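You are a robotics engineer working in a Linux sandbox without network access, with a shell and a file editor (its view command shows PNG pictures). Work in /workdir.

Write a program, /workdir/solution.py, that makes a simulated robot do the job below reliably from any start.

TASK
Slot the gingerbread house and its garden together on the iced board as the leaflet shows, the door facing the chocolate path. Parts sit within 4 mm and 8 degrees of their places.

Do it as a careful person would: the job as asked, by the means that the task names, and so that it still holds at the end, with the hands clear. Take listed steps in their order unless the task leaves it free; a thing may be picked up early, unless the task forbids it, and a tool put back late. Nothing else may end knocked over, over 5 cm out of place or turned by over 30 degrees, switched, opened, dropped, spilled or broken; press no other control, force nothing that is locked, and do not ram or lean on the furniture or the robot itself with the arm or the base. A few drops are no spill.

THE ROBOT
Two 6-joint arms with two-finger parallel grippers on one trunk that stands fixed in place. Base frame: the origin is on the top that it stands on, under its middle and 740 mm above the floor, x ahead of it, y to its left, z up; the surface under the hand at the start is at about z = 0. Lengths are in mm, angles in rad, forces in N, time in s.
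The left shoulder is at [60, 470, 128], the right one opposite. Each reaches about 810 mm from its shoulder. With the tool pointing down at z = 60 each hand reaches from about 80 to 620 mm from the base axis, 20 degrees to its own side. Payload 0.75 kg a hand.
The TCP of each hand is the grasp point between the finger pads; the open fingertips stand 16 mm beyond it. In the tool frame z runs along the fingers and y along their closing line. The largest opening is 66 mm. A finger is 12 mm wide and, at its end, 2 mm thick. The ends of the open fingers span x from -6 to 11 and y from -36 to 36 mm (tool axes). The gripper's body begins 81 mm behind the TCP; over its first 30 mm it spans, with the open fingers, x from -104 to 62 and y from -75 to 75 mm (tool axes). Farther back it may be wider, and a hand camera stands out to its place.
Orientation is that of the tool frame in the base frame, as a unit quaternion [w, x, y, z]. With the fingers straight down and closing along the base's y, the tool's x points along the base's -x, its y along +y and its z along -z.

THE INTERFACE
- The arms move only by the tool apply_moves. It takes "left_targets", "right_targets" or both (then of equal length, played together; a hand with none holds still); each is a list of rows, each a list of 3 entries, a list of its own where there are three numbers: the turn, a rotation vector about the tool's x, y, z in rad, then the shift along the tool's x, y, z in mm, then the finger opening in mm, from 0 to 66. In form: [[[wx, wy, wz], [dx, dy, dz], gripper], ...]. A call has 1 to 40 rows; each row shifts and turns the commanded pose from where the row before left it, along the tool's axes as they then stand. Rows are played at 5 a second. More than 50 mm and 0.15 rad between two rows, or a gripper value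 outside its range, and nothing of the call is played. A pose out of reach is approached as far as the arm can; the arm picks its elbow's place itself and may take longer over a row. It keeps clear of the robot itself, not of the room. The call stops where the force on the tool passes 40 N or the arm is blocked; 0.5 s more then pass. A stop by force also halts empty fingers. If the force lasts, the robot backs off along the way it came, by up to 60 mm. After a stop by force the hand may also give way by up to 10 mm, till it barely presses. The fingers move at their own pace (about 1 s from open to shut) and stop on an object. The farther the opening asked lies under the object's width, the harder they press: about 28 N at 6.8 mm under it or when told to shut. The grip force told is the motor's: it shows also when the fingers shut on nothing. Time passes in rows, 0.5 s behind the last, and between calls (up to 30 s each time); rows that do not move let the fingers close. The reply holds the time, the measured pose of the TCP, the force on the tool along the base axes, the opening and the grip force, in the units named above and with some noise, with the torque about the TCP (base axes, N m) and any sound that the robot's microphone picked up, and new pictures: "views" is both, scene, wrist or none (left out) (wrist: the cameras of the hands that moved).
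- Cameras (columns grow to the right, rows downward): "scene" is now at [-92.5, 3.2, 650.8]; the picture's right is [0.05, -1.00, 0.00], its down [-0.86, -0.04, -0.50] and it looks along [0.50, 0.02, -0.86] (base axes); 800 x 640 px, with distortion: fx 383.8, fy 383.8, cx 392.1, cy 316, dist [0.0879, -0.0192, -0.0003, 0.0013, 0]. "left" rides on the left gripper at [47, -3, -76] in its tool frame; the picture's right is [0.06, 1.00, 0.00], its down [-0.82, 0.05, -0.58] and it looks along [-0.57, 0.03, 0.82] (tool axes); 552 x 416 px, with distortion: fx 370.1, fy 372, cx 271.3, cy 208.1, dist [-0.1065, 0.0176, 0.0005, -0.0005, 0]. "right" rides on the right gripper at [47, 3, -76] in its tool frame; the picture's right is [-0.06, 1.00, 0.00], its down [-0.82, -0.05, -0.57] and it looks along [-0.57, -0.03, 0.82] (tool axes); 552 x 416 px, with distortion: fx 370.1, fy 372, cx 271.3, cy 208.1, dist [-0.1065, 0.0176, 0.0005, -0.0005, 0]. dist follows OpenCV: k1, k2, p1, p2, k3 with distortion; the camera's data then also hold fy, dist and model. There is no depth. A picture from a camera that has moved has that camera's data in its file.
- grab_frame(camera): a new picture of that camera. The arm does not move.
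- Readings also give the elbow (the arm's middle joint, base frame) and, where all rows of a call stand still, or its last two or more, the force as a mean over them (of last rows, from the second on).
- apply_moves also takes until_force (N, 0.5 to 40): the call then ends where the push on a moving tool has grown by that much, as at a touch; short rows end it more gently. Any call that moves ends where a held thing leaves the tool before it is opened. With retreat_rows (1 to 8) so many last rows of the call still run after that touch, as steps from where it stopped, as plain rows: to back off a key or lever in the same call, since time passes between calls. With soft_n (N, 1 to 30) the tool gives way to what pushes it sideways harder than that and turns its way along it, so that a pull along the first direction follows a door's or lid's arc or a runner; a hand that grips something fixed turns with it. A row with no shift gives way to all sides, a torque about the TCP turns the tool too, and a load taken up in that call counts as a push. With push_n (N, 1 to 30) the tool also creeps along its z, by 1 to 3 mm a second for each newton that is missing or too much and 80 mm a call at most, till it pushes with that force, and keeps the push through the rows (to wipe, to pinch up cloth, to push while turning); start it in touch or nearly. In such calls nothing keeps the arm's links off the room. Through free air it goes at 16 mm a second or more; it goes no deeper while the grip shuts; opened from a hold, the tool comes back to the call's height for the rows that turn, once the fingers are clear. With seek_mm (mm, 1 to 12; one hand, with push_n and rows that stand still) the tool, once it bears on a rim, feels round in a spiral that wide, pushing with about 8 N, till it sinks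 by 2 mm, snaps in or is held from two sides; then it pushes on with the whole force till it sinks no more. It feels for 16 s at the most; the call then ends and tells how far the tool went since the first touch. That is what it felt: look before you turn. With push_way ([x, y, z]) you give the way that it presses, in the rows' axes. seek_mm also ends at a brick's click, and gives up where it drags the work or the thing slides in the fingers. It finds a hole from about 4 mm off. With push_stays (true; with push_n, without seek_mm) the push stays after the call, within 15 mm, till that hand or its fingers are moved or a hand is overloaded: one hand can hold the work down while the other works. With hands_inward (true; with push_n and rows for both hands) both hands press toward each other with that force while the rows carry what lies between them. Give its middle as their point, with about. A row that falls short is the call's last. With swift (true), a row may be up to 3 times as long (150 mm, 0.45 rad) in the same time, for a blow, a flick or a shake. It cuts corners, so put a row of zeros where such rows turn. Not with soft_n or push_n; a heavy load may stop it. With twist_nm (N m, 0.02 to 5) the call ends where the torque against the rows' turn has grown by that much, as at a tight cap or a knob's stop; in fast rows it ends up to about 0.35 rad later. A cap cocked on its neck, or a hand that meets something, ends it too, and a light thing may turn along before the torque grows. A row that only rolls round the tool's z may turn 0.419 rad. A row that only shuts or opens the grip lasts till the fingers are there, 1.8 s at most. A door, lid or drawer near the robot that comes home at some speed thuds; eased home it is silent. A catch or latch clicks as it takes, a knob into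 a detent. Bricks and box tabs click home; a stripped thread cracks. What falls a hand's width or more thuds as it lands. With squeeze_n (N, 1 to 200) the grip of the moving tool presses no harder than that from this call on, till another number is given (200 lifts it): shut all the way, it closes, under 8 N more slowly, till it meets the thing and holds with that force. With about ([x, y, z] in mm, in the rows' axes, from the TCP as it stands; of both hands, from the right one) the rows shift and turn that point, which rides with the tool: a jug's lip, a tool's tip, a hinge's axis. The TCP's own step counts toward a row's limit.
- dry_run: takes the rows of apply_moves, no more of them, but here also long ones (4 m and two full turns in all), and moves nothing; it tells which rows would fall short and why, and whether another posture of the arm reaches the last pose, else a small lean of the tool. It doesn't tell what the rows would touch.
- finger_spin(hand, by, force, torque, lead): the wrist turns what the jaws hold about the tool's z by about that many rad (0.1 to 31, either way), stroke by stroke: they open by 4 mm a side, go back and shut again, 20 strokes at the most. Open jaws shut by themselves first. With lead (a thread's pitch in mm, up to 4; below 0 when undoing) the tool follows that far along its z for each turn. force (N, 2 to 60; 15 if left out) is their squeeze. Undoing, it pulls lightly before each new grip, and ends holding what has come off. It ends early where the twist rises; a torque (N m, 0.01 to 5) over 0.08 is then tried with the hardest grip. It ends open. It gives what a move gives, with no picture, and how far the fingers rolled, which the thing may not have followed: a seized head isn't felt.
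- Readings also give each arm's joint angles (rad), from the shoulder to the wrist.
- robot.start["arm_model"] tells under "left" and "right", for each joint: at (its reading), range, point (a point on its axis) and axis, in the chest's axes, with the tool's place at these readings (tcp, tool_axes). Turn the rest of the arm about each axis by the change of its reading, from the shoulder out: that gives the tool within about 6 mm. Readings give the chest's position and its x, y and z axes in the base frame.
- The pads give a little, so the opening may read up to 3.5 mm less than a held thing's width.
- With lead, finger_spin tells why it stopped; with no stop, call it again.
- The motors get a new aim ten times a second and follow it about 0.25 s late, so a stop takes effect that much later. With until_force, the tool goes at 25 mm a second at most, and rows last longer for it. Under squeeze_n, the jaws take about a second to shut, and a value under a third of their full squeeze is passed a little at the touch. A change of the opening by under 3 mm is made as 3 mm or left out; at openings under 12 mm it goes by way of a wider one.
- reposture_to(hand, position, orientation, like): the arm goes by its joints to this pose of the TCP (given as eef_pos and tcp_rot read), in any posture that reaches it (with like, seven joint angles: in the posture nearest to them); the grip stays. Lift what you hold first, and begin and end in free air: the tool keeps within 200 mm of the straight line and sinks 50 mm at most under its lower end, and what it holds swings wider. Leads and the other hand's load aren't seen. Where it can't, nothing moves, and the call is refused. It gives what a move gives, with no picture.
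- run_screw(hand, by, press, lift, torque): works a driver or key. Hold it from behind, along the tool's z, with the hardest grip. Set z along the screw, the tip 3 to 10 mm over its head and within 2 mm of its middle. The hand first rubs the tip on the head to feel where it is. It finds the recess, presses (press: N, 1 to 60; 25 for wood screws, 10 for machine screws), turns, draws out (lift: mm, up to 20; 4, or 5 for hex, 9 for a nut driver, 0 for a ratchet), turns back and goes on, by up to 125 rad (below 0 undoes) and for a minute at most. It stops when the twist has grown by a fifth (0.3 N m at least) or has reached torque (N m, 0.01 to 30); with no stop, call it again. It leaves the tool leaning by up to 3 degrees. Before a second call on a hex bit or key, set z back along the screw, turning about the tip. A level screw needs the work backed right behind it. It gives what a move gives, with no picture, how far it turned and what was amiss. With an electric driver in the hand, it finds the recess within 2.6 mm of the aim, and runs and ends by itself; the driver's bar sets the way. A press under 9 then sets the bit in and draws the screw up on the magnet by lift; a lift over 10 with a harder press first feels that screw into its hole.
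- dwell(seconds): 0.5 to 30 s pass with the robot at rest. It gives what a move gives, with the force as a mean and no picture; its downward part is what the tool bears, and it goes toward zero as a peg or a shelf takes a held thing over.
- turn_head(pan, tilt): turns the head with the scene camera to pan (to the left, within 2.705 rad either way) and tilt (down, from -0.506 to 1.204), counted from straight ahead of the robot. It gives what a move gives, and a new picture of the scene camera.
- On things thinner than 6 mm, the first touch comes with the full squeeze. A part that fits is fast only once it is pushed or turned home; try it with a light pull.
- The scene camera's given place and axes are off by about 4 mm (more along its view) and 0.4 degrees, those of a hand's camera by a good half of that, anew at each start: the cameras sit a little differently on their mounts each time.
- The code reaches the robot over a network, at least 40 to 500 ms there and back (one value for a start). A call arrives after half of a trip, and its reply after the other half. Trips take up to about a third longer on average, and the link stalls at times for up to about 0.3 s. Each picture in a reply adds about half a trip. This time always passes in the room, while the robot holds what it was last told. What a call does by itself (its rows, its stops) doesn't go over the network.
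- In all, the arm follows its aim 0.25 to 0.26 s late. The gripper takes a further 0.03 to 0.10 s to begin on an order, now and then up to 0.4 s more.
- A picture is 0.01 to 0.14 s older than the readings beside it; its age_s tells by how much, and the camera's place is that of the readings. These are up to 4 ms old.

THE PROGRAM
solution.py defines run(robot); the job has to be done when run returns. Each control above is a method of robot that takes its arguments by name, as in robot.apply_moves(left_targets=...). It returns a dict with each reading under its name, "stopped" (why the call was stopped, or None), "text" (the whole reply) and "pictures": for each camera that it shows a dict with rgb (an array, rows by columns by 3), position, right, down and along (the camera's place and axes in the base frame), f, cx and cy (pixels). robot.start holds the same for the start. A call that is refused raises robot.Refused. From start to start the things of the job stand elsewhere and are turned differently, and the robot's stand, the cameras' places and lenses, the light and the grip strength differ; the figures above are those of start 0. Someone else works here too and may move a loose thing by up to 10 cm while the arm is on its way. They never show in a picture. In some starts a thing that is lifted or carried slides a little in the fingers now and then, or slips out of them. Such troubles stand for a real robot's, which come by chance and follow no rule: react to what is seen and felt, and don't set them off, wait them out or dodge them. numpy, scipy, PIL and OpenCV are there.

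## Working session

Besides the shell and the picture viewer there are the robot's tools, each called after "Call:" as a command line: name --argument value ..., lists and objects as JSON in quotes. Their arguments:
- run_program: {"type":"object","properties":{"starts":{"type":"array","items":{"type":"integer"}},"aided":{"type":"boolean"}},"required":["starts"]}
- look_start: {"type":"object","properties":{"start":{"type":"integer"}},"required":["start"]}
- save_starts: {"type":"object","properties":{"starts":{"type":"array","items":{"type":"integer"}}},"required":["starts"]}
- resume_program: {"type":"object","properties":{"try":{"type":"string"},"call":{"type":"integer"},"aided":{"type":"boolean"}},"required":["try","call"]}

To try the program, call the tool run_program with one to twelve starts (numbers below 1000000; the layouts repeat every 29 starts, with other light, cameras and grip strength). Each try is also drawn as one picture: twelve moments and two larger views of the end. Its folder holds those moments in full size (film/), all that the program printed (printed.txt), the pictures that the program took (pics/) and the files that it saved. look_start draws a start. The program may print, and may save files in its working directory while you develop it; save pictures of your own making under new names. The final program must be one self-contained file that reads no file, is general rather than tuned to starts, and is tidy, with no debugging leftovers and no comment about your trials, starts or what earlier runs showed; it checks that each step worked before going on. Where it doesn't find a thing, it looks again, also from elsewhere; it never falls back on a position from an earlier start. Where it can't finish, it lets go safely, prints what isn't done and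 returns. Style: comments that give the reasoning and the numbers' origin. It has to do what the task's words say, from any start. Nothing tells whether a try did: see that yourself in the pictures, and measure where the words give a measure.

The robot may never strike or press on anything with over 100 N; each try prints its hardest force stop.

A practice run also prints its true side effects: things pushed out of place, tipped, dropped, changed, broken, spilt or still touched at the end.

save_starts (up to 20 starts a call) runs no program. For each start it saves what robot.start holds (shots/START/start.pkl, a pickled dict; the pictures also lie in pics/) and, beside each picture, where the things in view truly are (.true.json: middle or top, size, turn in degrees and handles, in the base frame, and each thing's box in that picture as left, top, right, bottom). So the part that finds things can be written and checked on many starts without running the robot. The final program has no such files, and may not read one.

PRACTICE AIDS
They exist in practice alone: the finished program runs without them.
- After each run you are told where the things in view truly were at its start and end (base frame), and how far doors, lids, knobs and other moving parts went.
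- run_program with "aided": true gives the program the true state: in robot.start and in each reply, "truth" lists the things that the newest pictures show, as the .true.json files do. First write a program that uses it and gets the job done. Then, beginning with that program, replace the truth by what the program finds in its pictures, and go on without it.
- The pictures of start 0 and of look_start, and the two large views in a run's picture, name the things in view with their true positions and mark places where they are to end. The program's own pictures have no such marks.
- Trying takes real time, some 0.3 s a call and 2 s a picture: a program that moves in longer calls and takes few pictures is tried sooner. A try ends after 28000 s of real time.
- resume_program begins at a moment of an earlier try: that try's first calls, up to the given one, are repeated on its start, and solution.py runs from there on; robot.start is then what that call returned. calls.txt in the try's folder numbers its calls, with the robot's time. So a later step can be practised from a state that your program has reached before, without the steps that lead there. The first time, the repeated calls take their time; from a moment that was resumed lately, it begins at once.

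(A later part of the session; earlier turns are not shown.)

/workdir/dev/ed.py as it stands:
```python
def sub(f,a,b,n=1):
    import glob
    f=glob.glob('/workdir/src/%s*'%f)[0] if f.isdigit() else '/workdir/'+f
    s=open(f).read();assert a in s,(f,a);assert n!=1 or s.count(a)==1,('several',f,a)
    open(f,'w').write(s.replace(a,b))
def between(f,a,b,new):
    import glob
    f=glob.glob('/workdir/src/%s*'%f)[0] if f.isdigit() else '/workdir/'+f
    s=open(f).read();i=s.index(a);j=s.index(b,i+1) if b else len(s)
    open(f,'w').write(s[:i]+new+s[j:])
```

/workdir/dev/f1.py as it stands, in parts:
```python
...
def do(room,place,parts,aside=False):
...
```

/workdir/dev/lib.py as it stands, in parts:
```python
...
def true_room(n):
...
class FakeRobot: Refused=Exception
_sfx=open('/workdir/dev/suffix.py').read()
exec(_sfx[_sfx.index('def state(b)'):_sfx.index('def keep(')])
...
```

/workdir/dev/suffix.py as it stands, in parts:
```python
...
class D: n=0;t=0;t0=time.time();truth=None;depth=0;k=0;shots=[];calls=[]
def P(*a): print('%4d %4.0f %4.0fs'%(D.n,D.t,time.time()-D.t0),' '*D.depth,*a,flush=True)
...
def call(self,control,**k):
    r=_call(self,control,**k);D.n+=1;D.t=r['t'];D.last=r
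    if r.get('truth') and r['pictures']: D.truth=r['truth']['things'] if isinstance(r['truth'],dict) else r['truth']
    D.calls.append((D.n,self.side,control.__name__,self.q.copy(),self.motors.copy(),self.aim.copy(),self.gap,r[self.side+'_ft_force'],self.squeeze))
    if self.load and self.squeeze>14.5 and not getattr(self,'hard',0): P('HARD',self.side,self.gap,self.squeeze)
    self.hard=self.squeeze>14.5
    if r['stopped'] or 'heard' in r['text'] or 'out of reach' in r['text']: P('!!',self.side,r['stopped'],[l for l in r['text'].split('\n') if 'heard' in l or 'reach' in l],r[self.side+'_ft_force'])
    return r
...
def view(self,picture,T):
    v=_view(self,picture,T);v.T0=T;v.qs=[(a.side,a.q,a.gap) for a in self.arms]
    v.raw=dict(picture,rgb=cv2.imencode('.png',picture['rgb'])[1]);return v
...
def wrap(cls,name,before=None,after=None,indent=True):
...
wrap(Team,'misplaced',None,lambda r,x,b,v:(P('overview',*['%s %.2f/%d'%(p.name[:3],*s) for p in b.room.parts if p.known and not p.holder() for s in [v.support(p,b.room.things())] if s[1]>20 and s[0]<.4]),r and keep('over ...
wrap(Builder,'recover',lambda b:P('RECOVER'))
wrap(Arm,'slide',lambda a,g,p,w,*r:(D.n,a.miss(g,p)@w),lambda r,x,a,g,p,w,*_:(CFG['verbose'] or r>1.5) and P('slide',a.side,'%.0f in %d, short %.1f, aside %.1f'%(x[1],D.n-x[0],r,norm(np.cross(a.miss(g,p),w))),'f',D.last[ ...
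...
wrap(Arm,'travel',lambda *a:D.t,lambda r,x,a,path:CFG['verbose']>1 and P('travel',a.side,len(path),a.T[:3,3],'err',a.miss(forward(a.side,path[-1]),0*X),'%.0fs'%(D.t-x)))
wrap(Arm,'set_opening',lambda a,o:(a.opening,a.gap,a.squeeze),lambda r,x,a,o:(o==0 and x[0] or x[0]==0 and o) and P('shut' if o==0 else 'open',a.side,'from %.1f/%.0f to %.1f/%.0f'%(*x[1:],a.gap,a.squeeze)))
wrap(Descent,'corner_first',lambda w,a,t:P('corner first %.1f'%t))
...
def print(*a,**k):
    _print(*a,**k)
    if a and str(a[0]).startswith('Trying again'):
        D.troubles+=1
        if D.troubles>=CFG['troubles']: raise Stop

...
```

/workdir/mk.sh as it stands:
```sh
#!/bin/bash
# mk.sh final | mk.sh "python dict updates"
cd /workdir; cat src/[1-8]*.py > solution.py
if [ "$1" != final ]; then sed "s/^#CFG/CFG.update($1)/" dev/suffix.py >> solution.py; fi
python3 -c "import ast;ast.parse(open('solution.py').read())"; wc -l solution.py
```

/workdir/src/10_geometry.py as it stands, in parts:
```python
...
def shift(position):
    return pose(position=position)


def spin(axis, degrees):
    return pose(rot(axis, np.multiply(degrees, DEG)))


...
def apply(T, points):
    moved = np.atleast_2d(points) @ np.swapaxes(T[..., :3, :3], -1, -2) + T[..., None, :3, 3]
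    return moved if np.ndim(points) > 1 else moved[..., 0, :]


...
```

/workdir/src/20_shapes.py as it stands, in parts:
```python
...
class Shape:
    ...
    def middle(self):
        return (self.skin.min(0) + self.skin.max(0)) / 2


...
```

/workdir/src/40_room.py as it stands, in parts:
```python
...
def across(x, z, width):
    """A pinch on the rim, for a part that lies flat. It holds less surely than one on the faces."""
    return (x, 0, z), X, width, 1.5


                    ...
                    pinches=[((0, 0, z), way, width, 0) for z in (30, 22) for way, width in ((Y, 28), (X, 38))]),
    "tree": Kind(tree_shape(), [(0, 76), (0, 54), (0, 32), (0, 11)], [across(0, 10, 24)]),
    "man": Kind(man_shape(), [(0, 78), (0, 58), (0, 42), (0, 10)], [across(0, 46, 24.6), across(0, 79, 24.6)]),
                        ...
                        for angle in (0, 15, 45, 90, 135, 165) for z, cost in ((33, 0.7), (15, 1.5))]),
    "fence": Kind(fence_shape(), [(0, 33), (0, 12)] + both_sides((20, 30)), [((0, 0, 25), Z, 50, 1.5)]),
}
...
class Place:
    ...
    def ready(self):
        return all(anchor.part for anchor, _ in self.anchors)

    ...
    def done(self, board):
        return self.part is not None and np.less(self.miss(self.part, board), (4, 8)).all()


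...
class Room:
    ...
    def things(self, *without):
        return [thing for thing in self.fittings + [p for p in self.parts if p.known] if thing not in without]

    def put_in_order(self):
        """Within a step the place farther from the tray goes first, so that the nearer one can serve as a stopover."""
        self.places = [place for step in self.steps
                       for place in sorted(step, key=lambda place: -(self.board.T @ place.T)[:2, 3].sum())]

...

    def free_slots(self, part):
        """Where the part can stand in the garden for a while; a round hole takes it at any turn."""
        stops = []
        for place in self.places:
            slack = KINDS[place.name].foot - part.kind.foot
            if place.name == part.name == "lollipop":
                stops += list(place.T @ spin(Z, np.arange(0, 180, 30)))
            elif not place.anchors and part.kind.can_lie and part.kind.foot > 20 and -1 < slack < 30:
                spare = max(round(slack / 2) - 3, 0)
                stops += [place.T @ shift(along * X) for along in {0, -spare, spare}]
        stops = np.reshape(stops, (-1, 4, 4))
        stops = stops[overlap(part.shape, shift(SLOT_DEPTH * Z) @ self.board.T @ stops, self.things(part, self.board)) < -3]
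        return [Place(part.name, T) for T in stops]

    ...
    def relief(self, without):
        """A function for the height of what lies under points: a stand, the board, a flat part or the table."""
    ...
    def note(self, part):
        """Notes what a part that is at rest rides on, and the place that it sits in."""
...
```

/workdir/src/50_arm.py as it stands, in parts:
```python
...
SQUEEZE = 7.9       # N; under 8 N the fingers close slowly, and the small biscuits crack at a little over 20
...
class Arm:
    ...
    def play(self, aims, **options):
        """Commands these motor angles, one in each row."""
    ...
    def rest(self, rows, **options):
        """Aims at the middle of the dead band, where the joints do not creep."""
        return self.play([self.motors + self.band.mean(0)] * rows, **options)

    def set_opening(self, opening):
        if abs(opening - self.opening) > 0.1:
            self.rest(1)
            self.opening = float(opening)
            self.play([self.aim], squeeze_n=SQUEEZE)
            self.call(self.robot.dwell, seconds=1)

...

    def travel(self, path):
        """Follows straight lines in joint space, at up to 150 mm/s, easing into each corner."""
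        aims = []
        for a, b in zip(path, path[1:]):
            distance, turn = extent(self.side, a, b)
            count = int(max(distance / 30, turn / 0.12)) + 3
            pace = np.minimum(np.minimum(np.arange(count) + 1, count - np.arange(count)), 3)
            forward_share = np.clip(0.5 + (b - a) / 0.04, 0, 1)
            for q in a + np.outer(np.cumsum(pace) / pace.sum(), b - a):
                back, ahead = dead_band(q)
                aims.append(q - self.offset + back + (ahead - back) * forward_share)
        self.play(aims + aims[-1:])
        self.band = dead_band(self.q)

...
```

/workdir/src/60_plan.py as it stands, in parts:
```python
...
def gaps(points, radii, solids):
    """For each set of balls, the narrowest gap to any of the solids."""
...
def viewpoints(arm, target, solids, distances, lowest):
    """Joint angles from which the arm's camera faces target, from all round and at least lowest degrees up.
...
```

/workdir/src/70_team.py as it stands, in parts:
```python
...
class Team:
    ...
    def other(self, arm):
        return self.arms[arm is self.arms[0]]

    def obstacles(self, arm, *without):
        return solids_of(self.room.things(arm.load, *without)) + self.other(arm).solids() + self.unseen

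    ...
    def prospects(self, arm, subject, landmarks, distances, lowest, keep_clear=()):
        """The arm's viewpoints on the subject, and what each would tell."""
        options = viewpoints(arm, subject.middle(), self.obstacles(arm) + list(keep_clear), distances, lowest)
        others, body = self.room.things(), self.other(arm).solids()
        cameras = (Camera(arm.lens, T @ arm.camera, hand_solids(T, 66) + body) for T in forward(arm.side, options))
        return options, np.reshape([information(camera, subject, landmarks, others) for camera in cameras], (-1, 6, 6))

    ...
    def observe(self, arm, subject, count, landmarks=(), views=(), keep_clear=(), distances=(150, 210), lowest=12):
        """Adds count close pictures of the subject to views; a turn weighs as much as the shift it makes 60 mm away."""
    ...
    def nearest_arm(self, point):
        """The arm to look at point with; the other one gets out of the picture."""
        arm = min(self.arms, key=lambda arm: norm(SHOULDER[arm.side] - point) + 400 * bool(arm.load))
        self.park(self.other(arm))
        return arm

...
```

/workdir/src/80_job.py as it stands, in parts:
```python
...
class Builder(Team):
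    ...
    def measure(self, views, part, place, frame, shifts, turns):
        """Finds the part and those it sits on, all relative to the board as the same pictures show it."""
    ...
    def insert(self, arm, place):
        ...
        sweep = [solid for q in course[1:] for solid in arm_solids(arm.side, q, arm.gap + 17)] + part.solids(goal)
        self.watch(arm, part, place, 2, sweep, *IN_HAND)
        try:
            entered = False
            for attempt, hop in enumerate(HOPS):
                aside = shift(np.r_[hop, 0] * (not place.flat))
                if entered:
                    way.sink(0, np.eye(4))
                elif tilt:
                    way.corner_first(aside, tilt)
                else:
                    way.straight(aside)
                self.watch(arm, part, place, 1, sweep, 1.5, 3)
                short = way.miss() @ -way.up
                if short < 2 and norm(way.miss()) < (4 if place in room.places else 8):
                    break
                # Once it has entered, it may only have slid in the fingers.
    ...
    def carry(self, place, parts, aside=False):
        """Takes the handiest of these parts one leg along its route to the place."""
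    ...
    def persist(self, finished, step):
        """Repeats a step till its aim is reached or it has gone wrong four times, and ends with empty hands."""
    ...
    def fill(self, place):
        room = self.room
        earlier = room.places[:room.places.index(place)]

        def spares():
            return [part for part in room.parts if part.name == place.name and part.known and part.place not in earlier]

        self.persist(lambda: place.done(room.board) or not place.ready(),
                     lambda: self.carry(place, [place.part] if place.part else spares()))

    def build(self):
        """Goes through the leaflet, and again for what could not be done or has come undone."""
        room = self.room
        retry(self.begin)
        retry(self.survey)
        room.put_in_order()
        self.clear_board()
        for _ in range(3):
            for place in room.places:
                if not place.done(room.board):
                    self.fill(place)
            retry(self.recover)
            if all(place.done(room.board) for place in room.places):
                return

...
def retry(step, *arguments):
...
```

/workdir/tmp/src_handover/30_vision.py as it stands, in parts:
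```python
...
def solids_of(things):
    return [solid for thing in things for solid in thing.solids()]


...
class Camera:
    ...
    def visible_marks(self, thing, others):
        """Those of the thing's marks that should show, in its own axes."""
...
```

```bash
cd /workdir && cat > tmp/e.py <<'E'
from ed import *
between('50','    def set_opening','    def travel','''    def move_fingers(self, opening):
        self.opening = float(opening)
        self.play([self.aim], squeeze_n=SQUEEZE)
        self.call(self.robot.dwell, seconds=1)

    def set_opening(self, opening):
        if abs(opening - self.opening) > 0.1:
            self.rest(1)
            self.move_fingers(opening)

    def grasp(self, width):
        """The fingers close in steps of some 3 mm till they press hard enough, and on biscuit one step too many
        doubles the force. So they first stop 1.5 mm short of the part, which may take some tries. From there
        the last step gives 13 to 17 N, which is so far over the squeeze that no further step follows."""
        wide, asked = self.opening, width + 1.1
        self.rest(1)
        for attempt in range(12):
            if attempt:
                self.move_fingers(min(wide, width + 9) - attempt % 3 * 0.5)
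            self.move_fingers(asked)
            astray = self.gap - (width + 1.5)
            if abs(astray) < 0.32 + 0.03 * attempt or astray > 0.5 and self.squeeze > 5:
                break
            asked -= 0.3 * np.clip(astray, -1, 1)
        self.move_fingers(0)

''')
sub('70','''        options = viewpoints(arm, subject.middle(), self.obstacles(arm) + list(keep_clear), distances, lowest)
''','''        solids = self.obstacles(arm) + list(keep_clear)
        options = viewpoints(arm, subject.middle(), solids, distances, lowest)
        if len(options) < 12:       # at the rim of its reach, it makes do with a farther look
            options = np.vstack([options, viewpoints(arm, subject.middle(), solids, np.add(distances[-1], (60, 130)), lowest)])
''')
sub('80','elif tilt:','elif tilt and attempt % 2 == 0:')
sub('40','[across(0, 10, 24)]),','[across(0, 10, 24), across(0, 45, 40), across(0, 67, 28.6)]),')
sub('40','[((0, 0, 25), Z, 50, 1.5)]),','[across(0, 6, 52)]),')
sub('dev/suffix.py','14.5','19',2)
E
./py tmp/e.py; cat dev/f1.py; sed -n 1,60p dev/lib.py | cut -c1-200
```

```text
from lib import *
def do(room,place,parts,aside=False):
    s=''
    for leg in range(4):
        t=time.time()
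        rs=[(find_route(room,p,place,aside),p) for p in parts()]
        r,p=min(rs,key=lambda x:x[0].cost)
        if r is NO_ROUTE:
            s+='??';p=[p for p in parts() if not p.place][0];break
        s+='%s%.0f%s'%(r.side[0].upper(),r.cost,'' if r.target is place else 't' if r.target.flat else 's')
        if V: print('   ',p.name,r.side,'%.1f'%r.cost,desc(r.grip),(room.board.T@r.target.T)[:3,3],'%.1fs'%(time.time()-t))
        p.T=room.board.T@r.target.T;room.note(p)
        if aside or r.target is place: return s
    if not aside: p.T=room.board.T@place.T;room.note(p)
    return s
V='v' in sys.argv
if __name__=='__main__':
  for n in [int(a) for a in sys.argv[1:] if a!='v']:
    room=true_room(n);out=[];t=time.time();room.put_in_order()
    for p in room.parts[10:]: room.note(p)
    for p in room.parts[10:]:
        if room.in_the_way(p): out.append('[%s:%s]'%(p.name[:3],do(room,[q for q in room.places if q.name==p.name][0],lambda:[p],True)))
    for k,place in enumerate(room.places):
        out.append(place.name[:3]+':'+do(room,place,lambda:[p for p in room.parts if p.name==place.name and p.place not in room.places[:k]]))
    print(n,' '.join(out),'%.0fs'%(time.time()-t),flush=True)
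import sys,pickle,glob,time,json
sys.path.insert(0,'/workdir/dev')
for f in sorted(glob.glob('/workdir/src/[1-8]*.py')): exec(compile(open(f).read(),f,'exec'))
np.set_printoptions(suppress=True,linewidth=200,precision=2)
def overlay(view,things,others=None,s=2,crop=None,robot=False):
    im=cv2.resize(view.rgb,None,fx=s,fy=s,interpolation=cv2.INTER_CUBIC)
    for t in things:
        m=view.visible_marks(t,others if others is not None else things)
        if not len(m): continue
        uv,n,_=view.edges(m,t.T);off,cl=view.match(m,uv,n,2)
        for p,o,c in zip(uv,off,cl):
            col=(0,255,0) if c>0 and abs(o)<.8 else (255,255,0) if c>0 else (255,0,255)
            cv2.circle(im,tuple(np.round(((p+.5)*s-.5)*8).astype(int)),8,col,-1,cv2.LINE_AA,3)
    if robot:
        g=grid(np.arange(0,view.size[0],6),np.arange(0,view.size[1],6));P=np.c_[(g-view.centre)/view.focal,np.ones(len(g))]*900
        for p in g[hidden(P,np.zeros(3),view.robot,1.5)]: cv2.circle(im,tuple((p*s).astype(int)),1,(0,160,255),-1)
    if crop is not None:
        c=view.pixels(apply(inverse(view.T),crop[0]))*s;w,h=crop[1:]
        im=cv2.getRectSubPix(im,(w,h),(float(round(c[0]))+.5*(w%2==0),float(round(c[1]))+.5*(h%2==0)))
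    return im
def montage(ims,n,path='/workdir/tmp/m.png'):
    h=max(i.shape[0] for i in ims);w=max(i.shape[1] for i in ims)
    ims=[cv2.copyMakeBorder(i,0,h-i.shape[0],0,w-i.shape[1],0) for i in ims]
    ims+=[ims[0]*0]*(-len(ims)%n)
    cv2.imwrite(path,np.vstack([np.hstack(ims[i:i+n]) for i in range(0,len(ims),n)])[...,::-1])
def label(im,t):
    im=im.copy();cv2.putText(im,t,(4,16),0,.5,(0,0,0),3);cv2.putText(im,t,(4,16),0,.5,(255,255,0),1);return im
def logview(l):
    side=l['side'];p=l['o']['pictures'][side];o=l['o']
    rs=hand_solids(l['T'],o[side+'_finger_gap'])
    rs=hand_solids(l['Tc']@inverse(camera_pose(p))@read_tool(o,side),o[side+'_finger_gap'])
    if l.get('holder') is not None: rs+=hand_solids(l['holder'],o[('left' if side=='right' else 'right')+'_finger_gap'])
    return View(p,l['Tc'].copy(),rs)
def truth_of(o):
    t=o['truth'];return t['things'] if isinstance(t,dict) else t

LEAF={0:(517,-199,-85),1:(527,-233,-87),2:(516,-236,-90),3:(526,-259,-87),4:(518,-231,-91),5:(514,-301,-86),6:(533,-308,-85),7:(505,-293,-91),8:(513,-254,-96),9:(535,-297,-88),10:(492,-294,-91),11:(51
def true_room(n):
    tr=json.load(open(f'/workdir/shots/{n}/pics/000_scene.true.json'))['things'];room=Room()
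    def named(k): return [t for t in tr if k in t['name']]
    b=named('iced')[0];room.board.T=level(*b['centre'][:2],0,b['yaw'])
    d=named('door')[0];room.rack.T=level(*d['centre'][:2],0,d['yaw'])
    f=min(named('fence'),key=lambda t:t['centre'][0]);room.tray.T=level(*f['centre'][:2],0,f['yaw'])
    x,y,a=LEAF[n];room.leaflet.T=level(x,y,0,a)
    room.fittings=[room.board,room.leaflet,room.rack,room.tray]
    for p,t in zip(room.parts[10:],named('roof')+named('chim')+named('lolli')):
        R=spin(Z,t['yaw'])@spin(X,t['tilt'])
        if p.name=='chimney' and t['tilt']>80 and t['centre'][2]>16: R=spin(Z,t['yaw'])@spin(Y,90)
        p.T=shift(t['centre'])@R@shift(-p.shape.middle())
    for p in room.parts: p.known=True
    return room
def desc(g):
    return '%s w%.0f z%s x%s b%d c%.1f'%(apply(g['T'],PINCH).round(),g['width'],g['T'][:3,2].round(1),g['T'][:3,0].round(1),g['back'],g['cost'])
def why(room,side,part,P,lift,top=3):
    res=[]
    for g in all_grips(part.kind):
        tool=P@g['T'];qs=solve_joints(side,np.array([tool,tool@shift(-g['back']*Z),shift(lift)@tool]))
        if joint_room(qs[0])<-0.1: continue
        op=np.array([g["width"]+SPARE]*2+[g['width']])
        c=clearance(side,qs,op,solids_of(room.things(part)))
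```

```bash
cd /workdir && cat > dev/f2.py <<'E'
from f1 import *
from multiprocessing import Pool
def one(a):
    n,name,seed=a;rng=np.random.default_rng(seed)
    room=true_room(n);room.put_in_order()
    for p in room.parts[10:]: room.note(p)
    k=[i for i,pl in enumerate(room.places) if pl.name==name][seed%2 if name in('wall','tree','fence') else 0]
    for pl in room.places[:k]:
        p=[p for p in room.parts if p.name==pl.name and not p.place][0];p.T=room.board.T@pl.T;room.note(p)
    place=room.places[k];p=[p for p in room.parts if p.name==name and not p.place][0];src=p.middle();dst=(room.board.T@place.T)[:3,3]
    ground=room.relief(p)
    for _ in range(500):
        at=src+(dst-src)*rng.random()+rng.normal(0,40,3)
        T=shift(at*(1,1,0))@spin(Z,rng.uniform(0,360))@spin(X,90)@shift(-p.shape.middle())
        pts=apply(T,p.shape.skin);g=ground(pts)
        if np.ptp(g)>1: continue
        T=shift(Z*(g-pts[:,2]).max())@T
        if gaps(apply(T,p.shape.skin)[None]+Z*1,0,solids_of(room.things(p)))[0]>0.2: break
    else: return '%s none'%name
    p.T=T;room.note(p);m=p.middle()
    return '%s@%d,%d,%d:%s'%(name[:5],*m,do(room,place,lambda:[p]))
if __name__=='__main__':
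    with Pool(8) as P:
        for name in sys.argv[1:]:
            print(' '.join(P.map(one,[(n,name.replace('_',' '),n) for n in range(8)])),flush=True)
E
nproc; time ./py dev/f2.py fence tree man snowman wall door_gable
```

```text
2
fence@264,29,30:?? fence@370,-182,22:?? fence@248,74,30:?? fence@472,-228,4:?? fence@259,67,30:?? fence@322,-172,22:?? fence@300,-270,22:?? fence@362,-227,22:??
tree@417,219,4:?? tree@371,310,22:L9sR1 tree@368,281,21:L21tL9sL1 tree@356,124,29:?? tree@388,156,30:?? tree@519,87,4:L9sR1 tree@397,133,30:L9sL1 tree@257,160,4:??
man@330,278,21:L5 man@327,157,29:?? man@320,284,21:?? man@395,-78,29:?? man@309,154,30:?? man@327,151,29:?? man@332,299,22:L17tL5 man@260,172,4:??
snowm@268,21,30:?? snowm@313,116,29:?? snowm@267,46,29:L5 snowm@191,281,4:?? snowm@255,48,30:?? snowm@258,110,29:?? snowm@322,286,22:L9sL1 snowm@312,175,4:??
wall@341,41,30:?? wall@335,0,29:?? wall@353,71,29:?? wall@327,0,29:?? wall@340,84,30:?? wall@358,14,29:?? wall@363,89,30:?? wall@278,22,30:??
door @332,390,21:?? door @323,408,22:?? door @332,391,21:?? door @355,384,21:?? door @345,407,22:?? door @356,333,21:?? door @357,392,22:?? door @310,361,22:??
real	0m52.299s
user	1m26.464s
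sys	0m2.478s
```

```bash
cd /workdir && cat > tmp/e.py <<'E'
from ed import *
sub('80','''        self.persist(lambda: place.done(room.board) or not place.ready(),
                     lambda: self.carry(place, [place.part] if place.part else spares()))
''','''        # A part that bears others stays where it is.
        self.persist(lambda: place.done(room.board) or not place.ready() or place.part and room.bears(place),
                     lambda: self.carry(place, [place.part] if place.part else spares()))

    def inspect(self):
        """Measures all that is on the board once more, since later work may have knocked it.
        Each part has to be in two pictures; what seems amiss in them gets three closer ones."""
        room, views = self.room, []
        for place in [place for place in room.places if place.part]:
            part = place.part
            sights = [view for view in views if len(view.visible_marks(part, room.things())) > 30][-3:]
            for count, distances, doubt in ((2 - len(sights), (230, 290), 1.5), (3, (150, 210), 3)):
                if count > 0:
                    sights = self.observe(self.nearest_arm(part.middle()), part, count, [room.board], sights, (), distances)
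                    views += [view for view in sights if view not in views]
                seen = self.measure(sights, part, place, shift(part.middle()), doubt, 1.5 * doubt)
                if seen and place.done(room.board):
                    break
            else:
                (room.note if seen else room.lose)(part)
''')
sub('80','''            retry(self.recover)
''','''            retry(self.recover)
            retry(self.inspect)
''')
sub('40','''    def free_slots(''','''    def bears(self, place):
        return any(anchor is place and other.part for other in self.places for anchor, _ in other.anchors)

    def free_slots(''')
sub('dev/suffix.py',"wrap(Builder,'recover',","wrap(Builder,'inspect',lambda b:P('INSPECT'))\nwrap(Arm,'grasp',lambda a,w:D.n,lambda r,x,a,w:P('GRASP',a.side,'w%.1f in %d: from %.1f to %.1f/%.0f'%(w,D.n-x,[c[6] for c in D.calls if c[1]==a.side][-3],a.gap,a.squeeze)))\nwrap(Builder,'recover',")
sub('dev/suffix.py',"(o==0 and x[0] or x[0]==0 and o) and","(x[0]==0 and o) and")
E
./py tmp/e.py; ./mk.sh "verbose=0,troubles=7"
```

```text
2415 solution.py
```

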